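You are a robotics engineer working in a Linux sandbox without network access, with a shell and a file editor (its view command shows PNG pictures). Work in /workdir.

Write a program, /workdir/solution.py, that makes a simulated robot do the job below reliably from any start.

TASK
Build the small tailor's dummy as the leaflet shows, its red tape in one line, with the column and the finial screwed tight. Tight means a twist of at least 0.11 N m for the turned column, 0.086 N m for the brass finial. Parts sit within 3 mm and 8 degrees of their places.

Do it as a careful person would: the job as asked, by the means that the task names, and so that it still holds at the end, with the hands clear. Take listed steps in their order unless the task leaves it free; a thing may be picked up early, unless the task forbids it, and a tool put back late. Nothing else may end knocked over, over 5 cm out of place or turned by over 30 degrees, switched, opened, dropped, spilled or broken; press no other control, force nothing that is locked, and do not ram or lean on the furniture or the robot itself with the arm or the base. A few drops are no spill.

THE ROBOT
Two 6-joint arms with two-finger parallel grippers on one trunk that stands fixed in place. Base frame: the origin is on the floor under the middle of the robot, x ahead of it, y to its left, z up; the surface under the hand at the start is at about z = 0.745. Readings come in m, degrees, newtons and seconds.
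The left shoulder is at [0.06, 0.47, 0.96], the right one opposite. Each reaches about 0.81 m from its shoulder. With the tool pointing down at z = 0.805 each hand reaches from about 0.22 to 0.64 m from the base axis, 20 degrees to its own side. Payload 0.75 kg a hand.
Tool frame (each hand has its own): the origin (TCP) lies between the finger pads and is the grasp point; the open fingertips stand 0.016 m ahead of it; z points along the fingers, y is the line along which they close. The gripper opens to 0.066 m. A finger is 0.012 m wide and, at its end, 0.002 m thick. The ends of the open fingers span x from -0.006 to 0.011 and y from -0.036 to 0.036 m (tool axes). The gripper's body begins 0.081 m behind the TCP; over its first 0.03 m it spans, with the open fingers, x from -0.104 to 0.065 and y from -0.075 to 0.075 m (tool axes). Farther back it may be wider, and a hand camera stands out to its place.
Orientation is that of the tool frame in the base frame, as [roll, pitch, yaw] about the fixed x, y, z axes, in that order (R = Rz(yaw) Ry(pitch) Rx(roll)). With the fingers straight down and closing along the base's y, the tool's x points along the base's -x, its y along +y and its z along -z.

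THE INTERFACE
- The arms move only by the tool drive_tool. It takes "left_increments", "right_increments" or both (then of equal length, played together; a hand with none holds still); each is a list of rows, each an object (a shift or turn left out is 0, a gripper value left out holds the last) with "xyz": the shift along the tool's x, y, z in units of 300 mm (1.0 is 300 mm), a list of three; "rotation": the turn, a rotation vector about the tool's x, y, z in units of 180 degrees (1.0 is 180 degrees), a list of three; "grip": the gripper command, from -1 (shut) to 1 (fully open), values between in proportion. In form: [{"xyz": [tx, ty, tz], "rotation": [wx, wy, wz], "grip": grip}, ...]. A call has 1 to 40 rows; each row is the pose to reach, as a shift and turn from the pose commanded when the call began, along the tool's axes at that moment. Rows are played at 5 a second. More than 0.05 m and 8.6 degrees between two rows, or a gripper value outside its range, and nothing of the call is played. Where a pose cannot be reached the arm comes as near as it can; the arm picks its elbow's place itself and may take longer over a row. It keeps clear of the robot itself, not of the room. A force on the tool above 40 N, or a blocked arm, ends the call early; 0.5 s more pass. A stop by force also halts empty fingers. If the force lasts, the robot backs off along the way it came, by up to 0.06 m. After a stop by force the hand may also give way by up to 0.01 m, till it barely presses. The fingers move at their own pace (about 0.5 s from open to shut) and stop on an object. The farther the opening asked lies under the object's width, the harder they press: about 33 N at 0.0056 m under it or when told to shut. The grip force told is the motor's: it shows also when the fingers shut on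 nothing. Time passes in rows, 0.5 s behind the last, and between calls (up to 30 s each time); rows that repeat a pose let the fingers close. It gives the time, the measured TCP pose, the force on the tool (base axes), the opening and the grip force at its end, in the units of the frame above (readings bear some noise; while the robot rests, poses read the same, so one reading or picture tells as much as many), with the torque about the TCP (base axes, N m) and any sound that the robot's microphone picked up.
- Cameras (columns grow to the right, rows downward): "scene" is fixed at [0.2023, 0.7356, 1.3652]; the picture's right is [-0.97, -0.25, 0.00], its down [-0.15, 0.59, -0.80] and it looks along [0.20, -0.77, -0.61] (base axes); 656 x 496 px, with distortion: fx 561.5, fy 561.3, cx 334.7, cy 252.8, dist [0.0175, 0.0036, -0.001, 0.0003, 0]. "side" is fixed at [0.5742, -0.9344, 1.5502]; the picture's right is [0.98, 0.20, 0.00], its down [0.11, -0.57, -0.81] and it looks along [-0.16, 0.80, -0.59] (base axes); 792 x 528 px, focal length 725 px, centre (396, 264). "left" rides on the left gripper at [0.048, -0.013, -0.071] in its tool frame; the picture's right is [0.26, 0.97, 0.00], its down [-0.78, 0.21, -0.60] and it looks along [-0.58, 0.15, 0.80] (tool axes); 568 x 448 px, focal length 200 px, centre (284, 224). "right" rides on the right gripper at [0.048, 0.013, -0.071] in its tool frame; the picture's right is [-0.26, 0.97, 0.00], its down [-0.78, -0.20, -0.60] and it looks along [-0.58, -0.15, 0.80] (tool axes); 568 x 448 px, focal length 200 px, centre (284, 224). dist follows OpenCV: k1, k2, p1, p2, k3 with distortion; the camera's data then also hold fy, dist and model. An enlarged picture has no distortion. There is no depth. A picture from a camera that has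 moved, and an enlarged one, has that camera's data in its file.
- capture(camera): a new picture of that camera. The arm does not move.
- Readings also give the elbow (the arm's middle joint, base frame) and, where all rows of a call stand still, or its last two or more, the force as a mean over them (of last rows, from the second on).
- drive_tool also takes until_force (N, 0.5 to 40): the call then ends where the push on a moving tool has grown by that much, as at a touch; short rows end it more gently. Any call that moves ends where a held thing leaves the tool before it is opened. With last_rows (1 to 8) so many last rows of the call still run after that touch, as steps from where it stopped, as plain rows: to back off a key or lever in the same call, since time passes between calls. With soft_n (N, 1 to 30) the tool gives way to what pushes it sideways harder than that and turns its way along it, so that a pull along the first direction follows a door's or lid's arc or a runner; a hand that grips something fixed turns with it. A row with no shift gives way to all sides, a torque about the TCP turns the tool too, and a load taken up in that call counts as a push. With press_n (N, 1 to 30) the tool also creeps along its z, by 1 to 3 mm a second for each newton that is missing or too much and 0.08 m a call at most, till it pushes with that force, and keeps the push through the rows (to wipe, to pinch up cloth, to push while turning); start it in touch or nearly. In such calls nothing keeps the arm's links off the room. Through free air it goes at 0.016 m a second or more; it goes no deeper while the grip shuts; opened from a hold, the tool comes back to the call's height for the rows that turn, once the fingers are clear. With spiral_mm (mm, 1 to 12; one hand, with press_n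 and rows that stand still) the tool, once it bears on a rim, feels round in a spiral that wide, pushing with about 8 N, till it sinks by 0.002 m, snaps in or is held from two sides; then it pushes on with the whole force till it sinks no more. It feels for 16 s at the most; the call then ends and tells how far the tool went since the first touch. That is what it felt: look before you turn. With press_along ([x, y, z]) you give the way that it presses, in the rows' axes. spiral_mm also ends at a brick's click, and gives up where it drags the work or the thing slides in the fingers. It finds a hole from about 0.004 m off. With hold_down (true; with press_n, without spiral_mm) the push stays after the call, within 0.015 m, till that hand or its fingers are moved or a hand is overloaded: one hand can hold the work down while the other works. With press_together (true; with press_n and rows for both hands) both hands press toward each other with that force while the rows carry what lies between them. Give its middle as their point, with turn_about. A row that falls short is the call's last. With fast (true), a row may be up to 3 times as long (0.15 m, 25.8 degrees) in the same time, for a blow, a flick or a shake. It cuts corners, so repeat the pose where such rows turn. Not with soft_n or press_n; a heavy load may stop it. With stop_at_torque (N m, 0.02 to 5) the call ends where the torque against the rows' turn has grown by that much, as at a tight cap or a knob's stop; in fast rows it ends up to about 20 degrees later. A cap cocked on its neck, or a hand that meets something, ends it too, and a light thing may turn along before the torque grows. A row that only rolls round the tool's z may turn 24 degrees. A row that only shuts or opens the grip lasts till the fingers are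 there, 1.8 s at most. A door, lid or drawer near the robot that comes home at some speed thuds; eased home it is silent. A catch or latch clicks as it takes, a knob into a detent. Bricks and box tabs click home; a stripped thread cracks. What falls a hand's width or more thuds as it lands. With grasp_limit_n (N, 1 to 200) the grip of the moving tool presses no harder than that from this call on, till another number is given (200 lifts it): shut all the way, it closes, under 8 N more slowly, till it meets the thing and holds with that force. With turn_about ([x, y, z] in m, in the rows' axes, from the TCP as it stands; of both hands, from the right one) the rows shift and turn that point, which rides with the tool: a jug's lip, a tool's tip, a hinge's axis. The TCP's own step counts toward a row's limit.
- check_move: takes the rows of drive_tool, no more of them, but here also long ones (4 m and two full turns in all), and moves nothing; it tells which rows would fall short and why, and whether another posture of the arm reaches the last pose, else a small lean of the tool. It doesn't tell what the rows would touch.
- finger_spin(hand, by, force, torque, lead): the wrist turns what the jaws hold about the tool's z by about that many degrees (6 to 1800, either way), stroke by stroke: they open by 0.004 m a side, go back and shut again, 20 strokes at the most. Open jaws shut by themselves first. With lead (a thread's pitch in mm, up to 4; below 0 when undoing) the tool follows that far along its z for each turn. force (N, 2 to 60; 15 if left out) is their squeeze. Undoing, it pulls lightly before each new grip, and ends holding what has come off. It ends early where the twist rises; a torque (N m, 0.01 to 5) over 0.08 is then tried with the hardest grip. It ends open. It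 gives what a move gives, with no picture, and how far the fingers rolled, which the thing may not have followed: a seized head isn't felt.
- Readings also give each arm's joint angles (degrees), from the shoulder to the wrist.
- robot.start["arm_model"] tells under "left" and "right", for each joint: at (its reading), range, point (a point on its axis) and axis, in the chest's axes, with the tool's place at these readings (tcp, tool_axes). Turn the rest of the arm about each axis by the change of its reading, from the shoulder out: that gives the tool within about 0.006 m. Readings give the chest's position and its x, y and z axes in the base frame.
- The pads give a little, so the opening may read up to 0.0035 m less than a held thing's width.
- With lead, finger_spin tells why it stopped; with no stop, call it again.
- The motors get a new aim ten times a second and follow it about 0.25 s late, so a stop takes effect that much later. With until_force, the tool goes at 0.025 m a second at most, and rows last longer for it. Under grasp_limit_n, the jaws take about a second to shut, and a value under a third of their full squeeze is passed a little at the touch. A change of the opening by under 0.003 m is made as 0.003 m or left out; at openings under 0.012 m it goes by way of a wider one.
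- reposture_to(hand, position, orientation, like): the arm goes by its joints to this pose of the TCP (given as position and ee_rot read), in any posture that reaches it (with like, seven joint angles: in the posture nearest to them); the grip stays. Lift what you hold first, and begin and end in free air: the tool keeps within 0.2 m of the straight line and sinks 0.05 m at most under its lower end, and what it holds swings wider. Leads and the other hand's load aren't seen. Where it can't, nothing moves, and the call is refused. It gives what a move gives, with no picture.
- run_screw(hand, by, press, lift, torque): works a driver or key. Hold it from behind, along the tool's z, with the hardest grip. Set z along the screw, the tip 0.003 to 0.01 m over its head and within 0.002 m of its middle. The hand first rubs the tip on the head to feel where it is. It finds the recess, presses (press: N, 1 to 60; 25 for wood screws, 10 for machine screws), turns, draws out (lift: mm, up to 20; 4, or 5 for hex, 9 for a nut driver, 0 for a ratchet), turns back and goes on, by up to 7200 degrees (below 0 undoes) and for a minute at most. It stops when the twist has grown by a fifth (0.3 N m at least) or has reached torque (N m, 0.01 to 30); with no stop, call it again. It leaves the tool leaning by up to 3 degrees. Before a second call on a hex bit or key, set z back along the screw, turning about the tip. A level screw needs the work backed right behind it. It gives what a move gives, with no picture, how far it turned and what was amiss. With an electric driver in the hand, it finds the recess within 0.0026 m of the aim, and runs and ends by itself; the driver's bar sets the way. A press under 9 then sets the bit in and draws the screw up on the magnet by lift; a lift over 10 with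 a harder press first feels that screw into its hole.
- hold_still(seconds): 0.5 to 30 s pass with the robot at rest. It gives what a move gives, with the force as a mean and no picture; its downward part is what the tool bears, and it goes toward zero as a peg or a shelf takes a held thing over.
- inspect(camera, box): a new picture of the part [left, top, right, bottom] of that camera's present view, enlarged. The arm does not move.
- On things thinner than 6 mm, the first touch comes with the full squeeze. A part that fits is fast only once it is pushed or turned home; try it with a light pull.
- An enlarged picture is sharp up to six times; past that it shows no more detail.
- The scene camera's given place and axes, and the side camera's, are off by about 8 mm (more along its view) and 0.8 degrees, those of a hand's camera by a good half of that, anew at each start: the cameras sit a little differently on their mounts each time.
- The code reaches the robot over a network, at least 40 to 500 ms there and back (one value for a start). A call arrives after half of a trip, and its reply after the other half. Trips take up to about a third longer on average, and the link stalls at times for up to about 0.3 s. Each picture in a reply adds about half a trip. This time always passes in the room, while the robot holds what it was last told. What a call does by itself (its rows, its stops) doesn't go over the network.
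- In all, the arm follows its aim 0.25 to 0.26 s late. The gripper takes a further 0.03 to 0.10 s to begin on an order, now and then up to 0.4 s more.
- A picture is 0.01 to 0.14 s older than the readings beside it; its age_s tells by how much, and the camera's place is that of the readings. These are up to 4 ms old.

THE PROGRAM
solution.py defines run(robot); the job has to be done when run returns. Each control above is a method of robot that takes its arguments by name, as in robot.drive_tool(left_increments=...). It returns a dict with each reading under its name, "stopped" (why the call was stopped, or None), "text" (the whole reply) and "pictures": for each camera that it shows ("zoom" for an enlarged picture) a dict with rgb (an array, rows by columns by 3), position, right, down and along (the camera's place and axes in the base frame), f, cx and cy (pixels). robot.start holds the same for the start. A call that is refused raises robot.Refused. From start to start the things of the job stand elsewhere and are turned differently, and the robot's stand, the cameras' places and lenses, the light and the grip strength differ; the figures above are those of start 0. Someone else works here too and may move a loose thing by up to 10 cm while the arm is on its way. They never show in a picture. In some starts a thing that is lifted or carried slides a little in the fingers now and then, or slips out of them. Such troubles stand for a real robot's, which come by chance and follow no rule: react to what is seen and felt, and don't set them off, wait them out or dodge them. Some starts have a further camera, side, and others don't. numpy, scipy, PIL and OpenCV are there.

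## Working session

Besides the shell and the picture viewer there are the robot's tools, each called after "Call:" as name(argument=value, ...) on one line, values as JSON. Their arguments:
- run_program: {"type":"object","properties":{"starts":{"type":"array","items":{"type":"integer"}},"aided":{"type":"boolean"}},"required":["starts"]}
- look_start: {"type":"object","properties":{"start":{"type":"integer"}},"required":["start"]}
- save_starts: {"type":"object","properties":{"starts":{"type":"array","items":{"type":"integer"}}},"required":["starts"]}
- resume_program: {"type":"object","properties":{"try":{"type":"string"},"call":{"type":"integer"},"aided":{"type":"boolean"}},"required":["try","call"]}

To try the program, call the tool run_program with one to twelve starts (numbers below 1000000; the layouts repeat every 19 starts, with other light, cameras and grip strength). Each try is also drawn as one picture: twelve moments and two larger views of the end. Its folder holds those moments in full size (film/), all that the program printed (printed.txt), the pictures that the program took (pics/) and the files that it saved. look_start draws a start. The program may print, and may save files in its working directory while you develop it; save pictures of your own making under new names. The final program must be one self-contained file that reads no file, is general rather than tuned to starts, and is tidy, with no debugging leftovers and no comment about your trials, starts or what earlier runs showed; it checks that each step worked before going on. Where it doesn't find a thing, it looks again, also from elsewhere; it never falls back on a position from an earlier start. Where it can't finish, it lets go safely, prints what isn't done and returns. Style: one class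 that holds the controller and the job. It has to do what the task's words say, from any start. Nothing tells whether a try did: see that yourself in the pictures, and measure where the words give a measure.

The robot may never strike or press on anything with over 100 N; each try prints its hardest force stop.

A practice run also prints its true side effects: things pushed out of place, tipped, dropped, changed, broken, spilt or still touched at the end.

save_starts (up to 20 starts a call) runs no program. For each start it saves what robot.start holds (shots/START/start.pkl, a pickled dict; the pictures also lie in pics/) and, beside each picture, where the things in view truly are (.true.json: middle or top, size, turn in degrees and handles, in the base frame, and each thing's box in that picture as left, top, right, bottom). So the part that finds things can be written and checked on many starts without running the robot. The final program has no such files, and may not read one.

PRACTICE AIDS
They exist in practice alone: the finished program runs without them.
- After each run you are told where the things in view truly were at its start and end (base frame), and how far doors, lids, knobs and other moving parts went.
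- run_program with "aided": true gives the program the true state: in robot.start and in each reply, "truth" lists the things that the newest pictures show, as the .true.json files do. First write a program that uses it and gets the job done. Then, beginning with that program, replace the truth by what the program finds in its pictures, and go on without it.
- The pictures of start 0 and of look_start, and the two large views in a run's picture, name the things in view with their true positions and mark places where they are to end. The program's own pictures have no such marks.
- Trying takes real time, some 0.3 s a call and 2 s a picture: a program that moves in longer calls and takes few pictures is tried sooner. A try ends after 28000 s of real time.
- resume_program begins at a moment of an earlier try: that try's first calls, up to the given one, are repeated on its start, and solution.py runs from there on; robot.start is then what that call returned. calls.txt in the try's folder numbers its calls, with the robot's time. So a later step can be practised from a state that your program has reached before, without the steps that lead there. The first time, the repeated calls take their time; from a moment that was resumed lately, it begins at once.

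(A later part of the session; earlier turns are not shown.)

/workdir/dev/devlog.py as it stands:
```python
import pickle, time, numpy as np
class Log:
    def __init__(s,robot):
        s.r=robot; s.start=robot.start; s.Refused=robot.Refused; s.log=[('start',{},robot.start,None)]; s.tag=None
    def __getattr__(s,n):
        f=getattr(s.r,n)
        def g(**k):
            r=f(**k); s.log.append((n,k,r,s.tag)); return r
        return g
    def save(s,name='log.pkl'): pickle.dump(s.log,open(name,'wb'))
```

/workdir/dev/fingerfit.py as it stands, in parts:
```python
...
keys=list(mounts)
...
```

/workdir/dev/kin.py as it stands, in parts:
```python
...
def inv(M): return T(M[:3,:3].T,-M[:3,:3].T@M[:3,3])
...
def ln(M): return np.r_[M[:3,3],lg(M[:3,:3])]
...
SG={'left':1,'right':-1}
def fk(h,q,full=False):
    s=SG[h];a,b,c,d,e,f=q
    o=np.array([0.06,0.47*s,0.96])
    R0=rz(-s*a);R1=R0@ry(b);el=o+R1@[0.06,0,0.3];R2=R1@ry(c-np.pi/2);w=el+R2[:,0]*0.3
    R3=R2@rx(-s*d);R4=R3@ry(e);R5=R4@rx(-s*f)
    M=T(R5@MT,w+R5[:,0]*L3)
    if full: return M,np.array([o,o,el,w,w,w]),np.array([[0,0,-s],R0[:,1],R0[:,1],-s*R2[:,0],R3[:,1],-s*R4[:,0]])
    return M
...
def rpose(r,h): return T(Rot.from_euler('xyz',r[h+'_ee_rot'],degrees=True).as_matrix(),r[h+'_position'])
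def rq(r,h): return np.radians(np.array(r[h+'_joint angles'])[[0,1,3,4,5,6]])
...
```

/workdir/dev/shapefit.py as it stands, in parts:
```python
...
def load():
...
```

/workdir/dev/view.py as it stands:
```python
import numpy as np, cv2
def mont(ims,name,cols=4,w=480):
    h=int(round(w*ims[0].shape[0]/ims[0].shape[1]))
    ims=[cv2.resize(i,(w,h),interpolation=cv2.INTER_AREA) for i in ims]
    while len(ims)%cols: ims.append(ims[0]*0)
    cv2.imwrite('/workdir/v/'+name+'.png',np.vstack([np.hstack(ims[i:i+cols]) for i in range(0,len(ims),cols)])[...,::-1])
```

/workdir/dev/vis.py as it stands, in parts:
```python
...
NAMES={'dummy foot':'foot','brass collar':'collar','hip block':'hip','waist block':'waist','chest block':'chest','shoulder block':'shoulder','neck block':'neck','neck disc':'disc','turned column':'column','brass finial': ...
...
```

```bash
cd /workdir; cat dev/vis.py; cat solution.py
```

```text
import numpy as np, cv2
from kin import *
TABLE_Z=0.745
CLOTH,WOOD,LINEN,RED,BRASS,BROWN,STEEL,BLACK,GREEN,BLUE=range(10)
TABLE_RGB=np.array([92.,108.,90.])
# rings: z, a, b, cy, material above
def rnd(rows): return [(z,r,r,0,m) for z,r,m in rows]
def lin(rows,band=None):
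    return [(z,a,b,c,LINEN) for z,a,b,c in rows]
SH={
'foot':rnd([(0,0,BLACK),(0,65.5,BLACK),(8,66,BLACK),(10.3,64.8,BLACK),(22.3,17,BLACK),(22.3,4,STEEL),(28,4,STEEL),(29.8,3,STEEL),(29.8,0,STEEL)]),
'column':rnd([(0,0,BROWN),(0,17,BROWN),(12.3,17,BROWN),(17.7,11,BROWN),(31.7,13.5,BROWN),(47,10.5,BROWN),(55,15,BROWN),(55,5,STEEL),(79.5,5,STEEL),(81,3.5,STEEL),(81,0,STEEL)]),
'collar':rnd([(0,5.5,BRASS),(0,21,BRASS),(10,21,BRASS),(10,5.4,BRASS),(6,5.4,BRASS)]),
'disc':rnd([(0,3.5,BROWN),(0,15.4,BROWN),(9.3,15.3,BROWN),(9.3,3.4,BROWN),(6,3.4,BROWN)]),
'finial':rnd([(0,0,BRASS),(0,9,BRASS),(3,9,BRASS),(5,8,BRASS),(8,12,BRASS),(13,12.3,BRASS),(18,12,BRASS),(22,10,BRASS),(26,7,BRASS),(29,1.5,BRASS),(29,0,BRASS)]),
'hip':[(0,0,0,0,WOOD),(0,42.4,26.5,-.3,LINEN),(9,43.3,27.2,-.3,LINEN),(18.2,43.6,27.7,-.3,BLACK),(21.4,43.6,27.6,-.3,LINEN),(30,42.4,27,-.3,LINEN),(38,40.3,26,-.3,LINEN),(45,38.5,25,-.3,WOOD),(45,0,0,0,WOOD)],
'waist':[(0,0,0,0,WOOD),(0,38.5,25,.3,LINEN),(8,36,24,0,LINEN),(16,33,22.8,-.4,LINEN),(21.3,32.3,22.3,-.6,GREEN),(24.6,32.2,22.2,-.8,LINEN),(33,32.7,23,-1.3,LINEN),(40,34,23.5,-1.7,WOOD),(40,0,0,0,WOOD)],
'chest':[(0,0,0,0,WOOD),(0,34,23.5,1.6,LINEN),(10,36,25.2,.9,LINEN),(20.3,39,27.7,-.4,BLUE),(23.5,39.4,27.7,-.4,LINEN),(31,40.1,27.5,-.2,LINEN),(37,41,27,.6,WOOD),(37,0,0,0,WOOD)],
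'shoulder':[(0,0,0,0,WOOD),(0,41,27,0,LINEN),(8,43.5,25.3,.8,LINEN),(16,45.5,22.1,1.7,LINEN),(24,45.4,19.2,2.6,LINEN),(28,45,17.7,2.9,LINEN),(30,44,17.3,2.9,LINEN),(34,35,16.6,2.8,LINEN),(39,22.7,15.9,2.5,LINEN),(43,16.5,15,2,WOOD),(43,0,0,0,WOOD)],
'neck':[(0,0,0,0,WOOD),(0,16.5,15,0,LINEN),(7,14.9,14.4,0,LINEN),(14,14.1,14.1,0,LINEN),(22,13.9,13.9,0,WOOD),(22,2.9,2.9,0,STEEL),(36.8,2.9,2.9,0,STEEL),(38,2,2,0,STEEL),(38,0,0,0,STEEL)],
}
TENON={'hip':(11,6,10),'waist':(11,6,10),'chest':(11,6,10),'shoulder':(6,4,10)}
TAPED=('hip','waist','chest','shoulder','neck')
NAMES={'dummy foot':'foot','brass collar':'collar','hip block':'hip','waist block':'waist','chest block':'chest','shoulder block':'shoulder','neck block':'neck','neck disc':'disc','turned column':'column','brass finial':'finial'}
HT={'foot':30,'collar':10,'hip':55,'waist':50,'chest':47,'shoulder':53,'neck':38,'disc':10,'column':81,'finial':29}
RINGS={k:np.array(v,float)[:,:4]*1e-3 for k,v in SH.items()}
MATS={k:np.array(v)[:-1,4].astype(int) for k,v in SH.items()}
TAPE=0.0018
def truepose(t):
    n=NAMES[t['name']]
    R=rz(np.radians(t['yaw']))
    if n=='column' and t['tilt']>45: R=R@ry(np.radians(t['tilt']))
    return T(R,np.array(t['centre'])-R[:,2]*HT[n]*5e-4)
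def surface(G,k,t,th):
    g=G[k]+(G[k+1]-G[k])*t[...,None]; d=G[k+1]-G[k]; c,s=np.cos(th),np.sin(th)
    P=np.stack([g[...,1]*c,g[...,3]+g[...,2]*s,g[...,0]+0*c],-1)
    U=np.stack([-(g[...,1]+1e-6)*s,(g[...,2]+1e-6)*c,0*(c+g[...,0])],-1)
    V=np.stack([d[...,1]*c,d[...,3]+d[...,2]*s,d[...,0]+0*c],-1)
    return P,U,V
def unit(v): return v/(np.linalg.norm(v,axis=-1,keepdims=True)+1e-12)
def facing(G,k,t,th,eye):
    P,U,V=surface(G,k,t,th)
    return np.sum(unit(np.cross(U,V))*unit(eye-P),-1)
def outline(name,eye,step):
    """rows: segment, fraction, angle, along(0 ring,1 meridian), side, inner, outer"""
    G,M=RINGS[name],MATS[name]; out=[]; n=len(M)
    def add(k,t,th,kind,side,mi,mo):
        out.append(np.stack(np.broadcast_arrays(k,t,th,kind,side,mi,mo),-1).reshape(-1,7).astype(float))
    for k in range(1,n):
        m=int(np.clip(np.pi*(G[k,1]+G[k,2])/step,10,90)); th=(np.arange(m)+0.5)*2*np.pi/m
        f0=facing(G,np.full(m,k-1),np.ones(m),th,eye); f1=facing(G,np.full(m,k),np.zeros(m),th,eye)
        d0,d1=G[k]-G[k-1],G[k+1]-G[k]
        convex=d0[1]*d1[0]-d0[0]*d1[1]>0
        if M[k]!=M[k-1]: add(k,0,th[(f0>0.1)&(f1>0.1)],0,1,M[k],M[k-1])
        if name in('collar','disc') and k>=2:
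            if k==2: add(k,0,th[(f0>0.1)&(f1>0.1)],0,1,M[k],-2)
            else:
                add(k-1,1,th[f0>0.1],0,-1,M[k],-2); continue
        if convex:
            add(k,0,th[(f0<=0)&(f1>0)],0,1,M[k],-1)
            add(k-1,1,th[(f0>0)&(f1<=0)],0,-1,M[k-1],-1)
    grid=np.linspace(0,2*np.pi,49)
    for k in range(n):
        d=G[k+1]-G[k]
        if d[0]<3e-4: continue
        m=max(1,int(round(np.hypot(d[0],d[1])/step))); t=(np.arange(m)+0.5)/m
        f=facing(G,np.full((m,49),k),np.repeat(t[:,None],49,1),np.tile(grid,(m,1)),eye)
        i,j=np.nonzero(f[:,:-1]*f[:,1:]<0)
        add(k,t[i],grid[j]+grid[1]*f[i,j]/(f[i,j]-f[i,j+1]),1,np.sign(f[i,j+1]),M[k],-1)
        if name in TAPED and M[k]==LINEN:
            for s in(-1,1):
                th=-np.pi/2+s*TAPE/(G[k,1]+d[1]*t)
                ok=facing(G,np.full(m,k),t,th,eye)>0.25
                add(k,t[ok],th[ok],1,-s,RED,LINEN)
    return np.concatenate(out)
def inside(name,X,margin=3e-4):
    G=RINGS[name][1:-1] if name not in('collar','disc') else RINGS[name][1:3]
    z=G[:,0]+np.arange(len(G))*1e-7
    a,b,c=(np.interp(X[...,2],z,G[:,i]) for i in(1,2,3))
    r=(X[...,2]>margin)&(X[...,2]<z[-1]-margin)&((X[...,0]/(a-margin))**2+((X[...,1]-c)/(b-margin))**2<1)
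    if name in TENON:
        x,y,h=np.array(TENON[name])*1e-3+0.001
        r|=(abs(X[...,0])<x)&(abs(X[...,1])<y)&(X[...,2]>z[-1])&(X[...,2]<z[-1]+h)
    return r
MARCH=np.r_[np.arange(1,12,1.5),np.arange(12,140,4)]*1e-3
def hidden(name,P,eye):
    d=unit(eye-P)
    mid=np.array([0,0,HT[name]*5e-4]); s=np.sum((mid-P)*d,-1); rad=max(RINGS[name][:,1].max(),HT[name]*5e-4)*1.42
    near=(np.linalg.norm(P+d*s[:,None]-mid,axis=1)<rad)&(s>-rad)
    h=np.zeros(len(P),bool)
    if near.any():
        s0=np.maximum(s[near]-rad,0)
        h[near]=inside(name,P[near,None]+d[near,None]*(s0[:,None]+MARCH[MARCH<2*rad])[...,None]).any(1)
    return h
def app(M,X): return X@M[:3,:3].T+M[:3,3]
def project(K,X): return X[...,:2]/X[...,2:]*K[0]+K[1:]
def features(rgb):
    l=np.log(np.maximum(rgb,0)+12)
    return np.stack([l[...,0]-l[...,1],l[...,2]-l[...,1],l[...,1]],-1)
def gains(p):
    H,W=p['rgb'].shape[:2]
    v,u=np.mgrid[4:H:6,4:W:6]
    d=np.stack([(u-p['cx'])/p['f'],(v-p['cy'])/p['f'],np.ones_like(u)],-1)@campose(p)[:3,:3].T
    X=p['position']+d*((0.745-p['position'][2])/d[...,2])[...,None]
    ok=(d[...,2]<0)&(X[...,0]>0.3)&(X[...,0]<0.6)&(X[...,1]>-0.35)&(X[...,1]<0.6)
    c=p['rgb'][v,u][ok].astype(float)
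    c=c[(c[:,1]>55)&(c[:,1]<165)]
    return TABLE_RGB/np.median(c,0)
COL={CLOTH:[(92,108,90),(.045,.035,.45)],WOOD:[(215,172,105),(.06,.09,.25)],LINEN:[(175,168,142),(.035,.06,.45)],RED:[(130,22,20),(.35,.25,.4)],BRASS:[(165,135,42),(.07,.22,.5)],BROWN:[(68,42,28),(.14,.1,.45)],STEEL:[(175,175,170),(.04,.05,.45)],BLACK:[(32,31,30),(.04,.06,.55)],GREEN:[(25,90,35),(.25,.25,.4)],BLUE:[(28,45,130),(.2,.3,.4)]}
MU=np.array([features(np.array(COL[i][0],float)) for i in range(10)])
WH=np.array([np.diag(1/np.array(COL[i][1])) for i in range(10)])
def dist2(rgb):
    f=features(rgb)
    return np.stack([(((f-MU[i])@WH[i])**2).sum(-1) for i in range(10)],-1)
def posterior(rgb):
    d=dist2(rgb)
    p=np.linalg.det(WH)*(1+d/6)**-4.5
    return p/(p.sum(-1,keepdims=True)+0.05)
class Pic:
    def __init__(s,p,g):
        s.rgb=p['rgb']; s.im=cv2.GaussianBlur(p['rgb'].astype(np.float32),(0,0),0.7)*g.astype(np.float32)
        s.K=np.array([p['f'],p['cx']-0.5,p['cy']-0.5]); s.pose=campose(p); s._low=None
    @property
    def low(s):
        if s._low is None: s._low=posterior(cv2.resize(s.im,None,fx=1/3,fy=1/3,interpolation=cv2.INTER_AREA)).astype(np.float32)
        return s._low
def edges(pic,name,M,others=(),px=7):
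    eye=inv(M)[:3,3]; depth=np.linalg.norm(eye)
    o=outline(name,eye,max(px*depth/pic.K[0],0.0012))
    P,U,V=surface(RINGS[name],o[:,0].astype(int),o[:,1],o[:,2])
    ok=~hidden(name,P,eye)
    X=app(M,P); ok&=X[:,2]>0.02
    for n2,M2 in others:
        I=inv(M2); ok[ok]=~hidden(n2,app(I,X[ok]),I[:3,3])
    o,P,U,V,X=o[ok],P[ok],unit(U[ok]),unit(V[ok]),X[ok]
    mer=o[:,3:4]>0; R=M[:3,:3]
    u=project(pic.K,X)
    t=unit(project(pic.K,X+np.where(mer,V,U)@R.T*1e-4)-u)
    n=np.stack([-t[:,1],t[:,0]],1)
    tape=o[:,5:6]==RED
    inward=np.where(mer,np.where(tape,U*o[:,4:5],-unit(np.cross(U,V))),V*o[:,4:5])
    n*=np.sign(np.sum(n*(project(pic.K,X+inward@R.T*1e-4)-u),1))[:,None]
    return o,P,u,n
def coarse(pic,name,M,reach,others=()):
    o,P,u,n=edges(pic,name,M,others,px=10)
    H,W=pic.im.shape[:2]
    if len(o)<8: return M,0
    low=pic.low; r=int(reach/3)+1; pad=r+4
    big=np.zeros((low.shape[0]+4*pad,low.shape[1]+4*pad,10),np.float32); big[2*pad:-2*pad,2*pad:-2*pad]=low
    valid=np.zeros(big.shape[:2],np.float32); valid[2*pad:-2*pad,2*pad:-2*pad]=1
    S=np.zeros((2*r+1,2*r+1),np.float32)
    thin=(o[:,6]==-2)|np.isin(o[:,5],(RED,GREEN,BLUE))|np.isin(o[:,6],(GREEN,BLUE))|((o[:,6]==BLACK)&(o[:,5]==LINEN))|((o[:,5]==BLACK)&(o[:,6]==LINEN))
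    for i in np.nonzero(~thin)[0]:
        a=np.round((u[i]+4*n[i]-1)/3).astype(int)+2*pad; b=np.round((u[i]-4*n[i]-1)/3).astype(int)+2*pad
        if min(*a,*b)<r or max(a[0],b[0])>=big.shape[1]-r or max(a[1],b[1])>=big.shape[0]-r: continue
        m=int(o[i,5]); A=np.s_[a[1]-r:a[1]+r+1,a[0]-r:a[0]+r+1]; B=np.s_[b[1]-r:b[1]+r+1,b[0]-r:b[0]+r+1]
        S+=big[A+(m,)]*(valid[B]-big[B+(m,)])
    y,x=np.unravel_index(np.argmax(cv2.GaussianBlur(S,(0,0),0.8)),S.shape)
    c=app(M,np.array([0,0,HT[name]*5e-4])); c2=c+np.r_[(np.array([x,y])-r)*3*c[2]/pic.K[0],0]
    ax=np.cross(unit(c),unit(c2))
    return T(rv(ax))@M,S[y,x]/max((~thin).sum(),1)
def search(pic,o,u,n,L):
    s=np.arange(-L-4,L+5,dtype=np.float32)
    g=(u[:,None]+n[:,None]*s[None,:,None]).astype(np.float32)
    H,W=pic.im.shape[:2]
    inb=(g[...,0]>1)&(g[...,0]<W-2)&(g[...,1]>1)&(g[...,1]<H-2)
    c=cv2.remap(pic.im,g[...,0],g[...,1],cv2.INTER_LINEAR,borderMode=cv2.BORDER_REPLICATE)
    p=posterior(c); i=np.arange(len(o))
    pin=p[i,:,o[:,5].astype(int)]; pout=np.where(o[:,6:7]==-1,1-pin,np.where(o[:,6:7]==-2,1,p[i,:,o[:,6].astype(int)]))
    d=np.zeros(c.shape[:2]); d[:,1:-1]=np.linalg.norm(c[:,2:]-c[:,:-2],axis=-1)
    def sh(a,k): return a[:,4+k:a.shape[1]-4+k]
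    a=np.maximum(sh(pin,2),sh(pin,3))*np.maximum(sh(pout,-2),sh(pout,-3))*np.clip(sh(d,0)/15,0,1)
    a*=(sh(d,0)>=sh(d,1))&(sh(d,0)>sh(d,-1))&sh(inb,3)&sh(inb,-3)
    j=np.argmax(a*np.exp(-(s[4:-4]/L)**2),1); q=a[i,j]; j=j+4
    l,m,r=d[i,j-1],d[i,j],d[i,j+1]
    off=s[j]+np.clip(0.5*(l-r)/(l-2*m+r-1e-9),-.5,.5)
    dark=(p[i,j-3,BLACK]>0.5)&(o[:,6]==-1)
    return off,q>0.4,dark,inb[:,L+4]
def jac(K,M,P,n):
    X=app(M,P); g=np.c_[n,-np.sum(n*X[:,:2],1)/X[:,2]]*(K[0]/X[:,2:]); g=g@M[:3,:3]
    return np.c_[g,np.cross(P,g)]
def refine(pic,name,M,others=(),sig=(0.01,0.06),Ls=(14,8,5,3,3)):
    M0=M; prior=np.diag(np.repeat(1/np.array(sig)**2,3))
    for L in Ls:
        o,P,u,n=edges(pic,name,M,others)
        if len(o)<8: return None
        off,ok,dark,inb=search(pic,o,u,n,L)
        if L>5: ok&=~dark
        if ok.sum()<8: return None
        tgt=u+n*off[:,None]
        for it in range(4):
            r=np.sum(n*(project(pic.K,app(M,P))-tgt),1); J=jac(pic.K,M,P,n)
            sc=max(L/(2.5+it*1.5),0.6); w=ok/(1+(r/sc)**2)**2/(sc*sc*4)
            M=M@ex(-np.linalg.solve((J.T*w)@J+prior,(J.T*w)@r+prior@ln(inv(M0)@M)))
    r=np.sum(n*(project(pic.K,app(M,P))-tgt),1)
    return dict(M=M,o=o[ok],tgt=tgt[ok],n=n[ok],r=r[ok],frac=(ok&(abs(r)<1.5)).sum()/max(inb.sum(),1),cnt=(ok&(abs(r)<1.5)).sum(),all=(u,ok))
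import sys; sys.path.insert(0,'/workdir/dev')
import numpy as np, cv2, pickle
from kin import *
from devlog import Log
def run(robot):
    robot=Log(robot)
    try: job(robot)
    finally: robot.save()
def job(robot):
    def rep(h,M):
        return robot.reposture_to(hand=h,position=list(M[:3,3]),orientation=list(Rot.from_matrix(M[:3,:3]).as_euler('xyz',degrees=True)))
    for h in SG:
        rep(h,T(down(np.pi/2*SG[h]),[0.33,{'left':0.55,'right':-0.4}[h],0.86]))
        for g in [1,0.3,-0.4,-1]:
            robot.tag=('own',h,g)
            robot.drive_tool(**{h+'_increments':[{'grip':g}]*2})
            robot.inspect(camera=h,box=[142,112,426,336])
        robot.drive_tool(**{h+'_increments':[{'grip':0}]*2})
        rep(h,T(down(0),[0.3,0.4*SG[h],1.0]))
    rep('right',T(rz(np.pi/2)@ry(-0.6)@down(0),[0.3,-0.06,0.95]))
    for yaw in [-2.2,-1.57,-0.8,0,0.8,1.57]:
        rep('left',T(down(yaw),[0.3,0.12,0.95]))
        robot.tag=('other',yaw)
        robot.hold_still(seconds=0.5)
        robot.inspect(camera='right',box=[142,200,426,424])
        robot.inspect(camera='scene',box=[200,60,420,226])
```

View /workdir/start0/pics/000_scene.png

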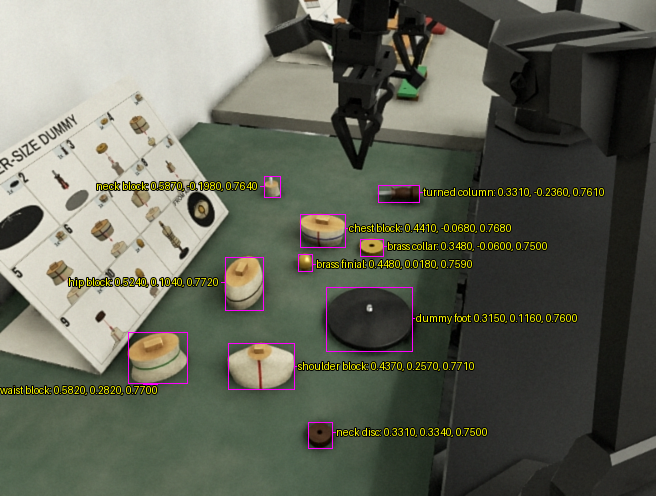

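```bash
cd /workdir; cat dev/fric.py dev/kinfit2.py; python3 - <<'E'
import pickle,json,glob
import numpy as np
for s in range(19):
    t=json.load(open(glob.glob(f'shots/{s}/pics/*scene*.true.json')[0])) if glob.glob(f'shots/{s}/pics/*scene*.true.json') else None
    if t is None: print(s, glob.glob(f'shots/{s}/*')); break
    if s==0: print(json.dumps(t)[:900])
E
```

```text
import pickle,glob
from kin import *
np.set_printoptions(precision=2,suppress=True,linewidth=170)
def gravq(h,q):
    M,pts,ax=fk(h,q,True)
    ms=[(0.8,(pts[1]+pts[2])/2+0.0,2),(0.75,(pts[2]+pts[3])/2,4),(0.9,pts[3]+(M[:3,3]-pts[3])*0.5,6)]
    t=np.zeros(6)
    for m,c,n in ms:
        for j in range(n): t[j]+=ax[j]@np.cross(c-pts[j],[0,0,-9.81*m])
    return t
for i,d in enumerate(sorted(glob.glob('../runs/007_*'))):
    L=pickle.load(open(d+'/log.pkl','rb'))[1:]
    if i==0:
      for n,k,r,t in L[:63]:
        M=rpose(r,'left');print(r['t'],t[0],(M[:3,3]-[0.35,0.15,0.92])*1e3,np.degrees(ik('left',M)-ik('left',t[1])))
    for h in SG:
        D=[(ik(h,rpose(a[2],h)),ik(h,rpose(b[2],h)),ik(h,b[3][1])) for a,b in zip(L,L[1:]) if b[3][0]=='rnd'+h]
        q0,q1,c=np.array(D).transpose(1,0,2);G=np.array([gravq(h,q) for q in q1])
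        for j in range(6):
            mv=(q1-q0)[:,j];ok=abs(mv)>np.radians(0.25);s=np.sign(mv)
            A=np.c_[np.ones(len(s)),G[:,j],-s,-s*abs(G[:,j])][ok];y=np.degrees(q1-c)[ok,j]
            x=np.linalg.solve(A.T@A+1e-2*np.eye(4),A.T@y);print(d[-7:],h,j,ok.sum(),x,'res',np.std(A@x-y).round(3),'G',G[:,j].mean().round(2),G[:,j].std().round(2))
from kinfit import *
def fk2(h,q,x):
    s=SG[h];a,b,c,d,e,f=q+x['dq']
    M=T(p=[0.06,0.47*s,0.96])@ex(x['base'])@T(rz(-s*a))@ex(x['j2'])@T(ry(b))@T(p=[0.06,0,0.3])@ex(x['j3'])@T(ry(c-np.pi/2))@T(p=[0.3,0,0])@ex(x['j4'])@T(rx(-s*d))@ex(x['j5'])@T(ry(e))@ex(x['j6'])@T(rx(-s*f))@T(MT,[L3,0,0])
    return M
sets={'dq':[('dq',range(5))],
 'base':[('dq',range(5)),('base',[0,1,2])],
 'base6':[('dq',range(5)),('base',[0,1,2,3,4])],
 'len':[('dq',range(5)),('j3',[2]),('j4',[0])],
 'ecc':[('dq',range(5)),('sin',range(6)),('cos',range(6))],
 'gain':[('dq',range(5)),('gain',range(6))],
 'play':[('dq',range(5)),('play',range(6))],
 'full':[('dq',range(5)),('base',[0,1,2,3,4]),('j2',[0,1,3]),('j3',[2,3,5]),('j4',[0,1,2,5]),('j5',[2,5]),('j6',[1,2,5])],
 }
for s in [0,2,6,10]:
  for h in SG:
    D=[c for k,c in cams.items() if len(k)==3 and k[0]==s and k[1]==h and c['n']>=3]
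    Q=np.array([rq(c['read'],h) for c in D]); mount=inv(rpose(D[0]['read'],h))@D[0]['given']
    Q=np.array([ik(h,rpose(c['read'],h)) for c in D])
    line=''
    for nm,S in sets.items():
        idx=[(k,i) for k,r in S for i in r]+[('m',i) for i in range(6)]
        def res(v):
            x={k:np.zeros(6) for k in 'dq base j2 j3 j4 j5 j6 m sin cos gain play'.split()}
            for (k,i),a in zip(idx,v): x[k][i]=a
            out=[]
            for c,q in zip(D,Q):
                sag=q-ik(h,c['cmd'])
                q=q+x['sin']*np.sin(q)+x['cos']*np.cos(q)+x['gain']*q+x['play']*np.tanh(sag/0.002)
                e=ln(inv(fk2(h,q,x)@ex(x['m'])@mount)@c['M']); out.append(np.r_[e[:3]*1e3,np.degrees(e[3:])*4])
            return np.r_[np.ravel(out),v*10]
        f=least_squares(res,np.zeros(len(idx)),loss='soft_l1');e=f.fun[:-len(idx)].reshape(-1,6)
        line+=' %s %.2f/%.2f'%(nm,np.median(abs(e[:,:3]))*1.5,np.median(abs(e[:,3:]))*1.5/4)
        if nm in('base6','len'): print('    ',nm,f.x*1e3)
    print(s,h,len(D),line)
{"time_s": 0.0, "things": [{"name": "dummy foot", "centre": [0.315, 0.116, 0.76], "size": [0.132, 0.132, 0.03], "yaw": -161.0, "tilt": 0, "foot_top_z": [0.745, 0.775], "box": [326, 287, 412, 351]}, {"name": "brass collar", "centre": [0.348, -0.06, 0.75], "size": [0.043, 0.043, 0.01], "yaw": -157.0, "tilt": 0, "foot_top_z": [0.745, 0.755], "box": [360, 239, 383, 256]}, {"name": "hip block", "centre": [0.524, 0.104, 0.772], "size": [0.087, 0.055, 0.055], "yaw": 91.0, "tilt": 0, "foot_top_z": [0.745, 0.8], "box": [225, 257, 263, 310]}, {"name": "waist block", "centre": [0.582, 0.282, 0.77], "size": [0.077, 0.05, 0.05], "yaw": 42.0, "tilt": 0, "foot_top_z": [0.745, 0.795], "box": [128, 332, 187, 383]}, {"name": "chest block", "centre": [0.441, -0.068, 0.768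], "size": [0.082, 0.056, 0.047], "yaw": -179.0, "tilt": 0, "foot_top_z": [0.745, 0.792], "box": [300, 214, 345, 247]}, {"name": "shoulde
```

```bash
cd /workdir; python3 - <<'E'
import pickle,json,glob,sys
sys.path.insert(0,'dev')
import numpy as np
from kin import *
from vis import NAMES
order=['foot','column','collar','hip','waist','chest','shoulder','neck','disc','finial']
print('   ',*['%-9s'%o for o in order])
for s in range(19):
    th={}
    for f in glob.glob(f'shots/{s}/pics/*.true.json'):
        for t in json.load(open(f))['things']: th[NAMES.get(t['name'],t['name'])]=t
    st=pickle.load(open(f'shots/{s}/start.pkl','rb'))
    lf=[t for k,t in th.items() if 'leaf' in k]
    print('%2d '%s,*[('%3d,%4d '%(th[o]['centre'][0]*1e3,th[o]['centre'][1]*1e3) if o in th else '   -     ') for o in order],[(t['centre'][:2],t['yaw']) for t in lf], np.round(max(abs(ln(inv(fk(h,rq(st,h)))@rpose(st,h))).max() for h in SG),4))
print(st.keys()); print(st['arm_model']['left'] if isinstance(st['arm_model']['left'],dict) else st['arm_model']['left'][:2])
p=st['pictures']['left'];print({k:v for k,v in p.items() if k!='rgb'})
print(pickle.load(open('dev/rings.pkl','rb'))['column']*1e3)
E
cat dev/fingerfit.py | head -40
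```

```text
    foot      column    collar    hip       waist     chest     shoulder  neck      disc      finial   
 0  315, 116  331,-236  348, -60  524, 104  582, 282  441, -68  437, 257  587,-198  331, 334  448,  18  [] 0.0017
 1  430,  20  499,-212  452, 192  584,  27  540, 286  325,-157  661, 390  521, 172  613, 157  394, 240  [] 0.0017
 2  443, 102  462, -66  352, 286  457,-238  364, 426  345,-117  558, 395  538,-114  444, 250  471, 335  [([0.757, 0.074], -92.0)] 0.0017
 3  306, 234  473,  43  510, 273  556, 145  501, 402  344,-105  516, 553  541, -17  366, 108  414, 482  [([0.732, 0.202], -86.0)] 0.0006
 4  560,  78  527, -97  314, 168  575,-285  446, 512  411,-221  620, 362  294, -32  485, 317  436,  66  [] 0.0019
 5  351, 115  335, 303  508,  94  371,-263  447, 267  311, -79  412, 411  506, 331  486, 536  313, 389  [([0.712, 0.172], -91.0)] 0.0026
 6  440,  57  298, -90  473, 329  498,-106  375, 399  387,-164  482, 221  324,-310  312, 264  274, 169  [([0.692, 0.07], -82.0)] 0.0017
 7  493,  39  494, 224  369, 240  383,-145  338, 402  533,-106  443, 331  307, 101  436, 524  197, 505  [([0.696, 0.171], -90.0)] 0.0016
 8  263, 228  524, 152  258, 376  435, -30  535, 390  240,  59  414, 454  455, 253  217, 481  441, 377  [([0.704, 0.132], -84.0)] 0.0017
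 9  386, 219  229, 208  292, 401  387,-113  542, 546  491,  41  398, 375  532, 153  491, 375  491, 307  [([0.692, 0.239], -92.0)] 0.001
10  511,  56  301, 157  376, 251  341,  -6  574, 346  517,-165  491, 511  476, 346  378, 548  397, 166  [] 0.002
11  449, 313  579, 275  350, 643  387, 112  268, 522  369,-112  478, 511  474,   9  481, 167  457,  94  [([0.745, 0.219], -90.0)] 0.0019
12  319, 247  473,  71  495, 303  456,-157  378, 522  331, -56  522, 443  353,  46  473, 165  585, 213  [] 0.0016
13  319, 199  556, -25  548, 264  543,-154  403, 512  360,  37  305, 386  332,-101  493, 163  517, 448  [([0.703, 0.293], -89.0)] 0.0025
14  476, -73  285,  30  548, 392  452,-307  546, 264  290,-243  377, 235  589, 115  393,  70  517, 185  [([0.753, 0.161], -95.0)] 0.0014
15  343, 323  496, 210  308, 105  513, -50  298, 487  369, -15  425, 552  465, 335  400, 201  454,  80  [([0.642, 0.244], -92.0)] 0.002
16  395, 340  466, 190  375, 197  286,  20  296, 546  376,-154  619, 462  300, 119  519, 496  372, 586  [([0.678, 0.188], -92.0)] 0.0018
17  309, 126  475, 160  598, 279  526, -88  398, 269  329,-161  654, 374  499,  -2  515, 327  549, 130  [] 0.0017
18  379, 229  340, -74  394, 429  501, -35  503, 364  507, 136  477, 508  256, 341  205, 553  278, 104  [([0.703, 0.273], -95.0)] 0.0019
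dict_keys(['stopped', 'text', 't', 'left_position', 'left_ee_rot', 'left_ft_force', 'left_ft_torque', 'left_finger_gap', 'left_grip_force', 'left_joint angles', 'left_elbow', 'right_position', 'right_ee_rot', 'right_ft_force', 'right_ft_torque', 'right_finger_gap', 'right_grip_force', 'right_joint angles', 'right_elbow', 'chest position', 'chest axes', 'pictures', 'arm_model'])
{'at': [11.21, -6.54, 0.0, 94.77, 0.05, 93.05, 11.1], 'range': [[-175.0, 175.0], [-104.0, 70.0], [0.0, 0.0], [2.0, 178.0], [-175.0, 175.0], [-105.0, 126.0], [-175.0, 175.0]], 'point': [[0.06, 0.47, -0.048], [0.06, 0.47, 0.0], [0.06, 0.47, 0.0], [0.0845, 0.4651, 0.3048], [0.2806, 0.4263, 0.311], [0.3787, 0.4069, 0.3141], [0.3763, 0.4072, 0.2094]], 'axis': [[0.0, 0.0, -1.0], [0.1944, 0.9809, 0.0], [0.0, 0.0, 0.0], [0.1944, 0.9809, 0.0], [-0.9805, 0.1943, -0.0309], [0.1944, 0.9809, -0.0009], [0.0221, -0.0034, 0.9998]], 'slides': [False, False, False, False, False, False, False], 'tcp': [0.3743, 0.4075, 0.1144], 'tool_axes': [[-0.9998, 0.0012, 0.0213], [0.0012, 1.0, 0.0034], [-0.0213, 0.0034, -0.9998]]}
{'position': array([0.3277, 0.3945, 1.1452]), 'right': array([-0.2553,  0.9668,  0.0088]), 'down': array([0.7879, 0.2027, 0.5815]), 'along': array([ 0.5604,  0.1554, -0.8134]), 'f': 200.5, 'cx': 284.0, 'cy': 224.0, 'age_s': 0.037}
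[[ 0.          0.          0.          0.        ]
 [ 0.         16.82399453 16.82399453  0.        ]
 [12.41796976 16.71326309 16.71326309  0.        ]
 [17.79858296 11.01175201 11.01175201  0.        ]
 [31.77554984 13.42547744 13.42547744  0.        ]
 [47.00777833 10.41014293 10.41014293  0.        ]
 [54.99130212 14.91642745 14.91642745  0.        ]
 [54.99130212  4.52747689  4.52747689  0.        ]
 [79.27750977  4.14541165  4.14541165  0.        ]
 [79.39823427  3.24252292  3.24252292  0.        ]
 [79.39823427  0.          0.          0.        ]]
from kinfit import *
from vis import *
def calib(s,h):
    D=[c for k,c in cams.items() if len(k)==3 and k[0]==s and k[1]==h and c['n']>=3]
    Q=[ik(h,rpose(c['read'],h)) for c in D]; mount=inv(rpose(D[0]['read'],h))@D[0]['given']
    def res(x):
        out=[]
        for c,q in zip(D,Q):
            e=ln(inv(T(p=x[12:])@fk(h,q+x[:6])@ex(x[6:12])@mount)@c['M']); out.append(np.r_[e[:3]*2e3,np.degrees(e[3:])*10])
        return np.r_[np.ravel(out),x/([.03]*6+[.004]*3+[.005]*3+[.005]*3)]
    f=least_squares(res,np.zeros(15),loss='soft_l1');x=f.x
    print(s,h,np.degrees(x[:6]),x[6:9]*1e3,np.degrees(x[9:12]),x[12:]*1e3)
    return ex(x[6:12])@mount
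F=np.array([[18,8,-14],[6,1,16],[-6,0,16],[-14,0,-14]])*1e-3
data=[];mounts={}
for s in [0,2,6,10]:
    L=pickle.load(open(f'../runs/008_start{s}/log.pkl','rb'));g={c:gains(p) for c,p in L[0][2]['pictures'].items()}
    for h in SG: mounts[s,h]=calib(s,h)
    for (n0,k0,r0,t0),(n,k,r,t) in zip(L,L[1:]):
        if n=='inspect' and t[0]=='own' and t[2]>-1: data.append((s,t[1],r0[t[1]+'_finger_gap'],Pic(r['pictures']['zoom'],g[t[1]])))
keys=list(mounts)
TS=np.r_[np.linspace(0.1,0.95,16),1+np.linspace(.25,.8,8),2+np.linspace(0.05,.7,12)]
def pts(F,gap,dt=0):
    p=np.stack([np.interp(TS+dt,range(4),F[:,i]) for i in range(3)],1)+[0,gap/2,0]
    return np.r_[p,p*[1,-1,1]]
x=np.zeros(12+6*len(keys));F0=F.copy()
def model(x,s,h): i=12+6*keys.index((s,h));return inv(ex(x[i:i+6])@mounts[s,h]),F0+x[:12].reshape(4,3)
for Lr in [30,20,10,6,4,4]:
    obs=[]
    for s,h,gap,pic in data:
        M,F=model(x,s,h);u=project(pic.K,app(M,pts(F,gap)));t=unit(project(pic.K,app(M,pts(F,gap,.01)))-u)
        n=np.c_[-t[:,1],t[:,0]]*np.repeat([-1,1],len(TS))[:,None]
        o=np.zeros((len(u),7));o[:,5]=BLACK;o[:,6]=CLOTH
        off,ok,dark,inb=search(pic,o,u,n,Lr);obs.append((u+n*off[:,None],n,ok,u))
    def res(x):
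        out=[]
        for (s,h,gap,pic),(tg,n,ok,u) in zip(data,obs):
            M,F=model(x,s,h);out.append(np.sum(n*(project(pic.K,app(M,pts(F,gap)))-tg),1)[ok])
        sg=np.r_[[.02,.02,1e-5,.005,.005,1e-5,.005,.005,.002,.02,.02,1e-5],np.tile([.0001,.0001,.0005,.0004,.0004,.001],len(keys))]
        return np.r_[np.concatenate(out),x/sg]
```

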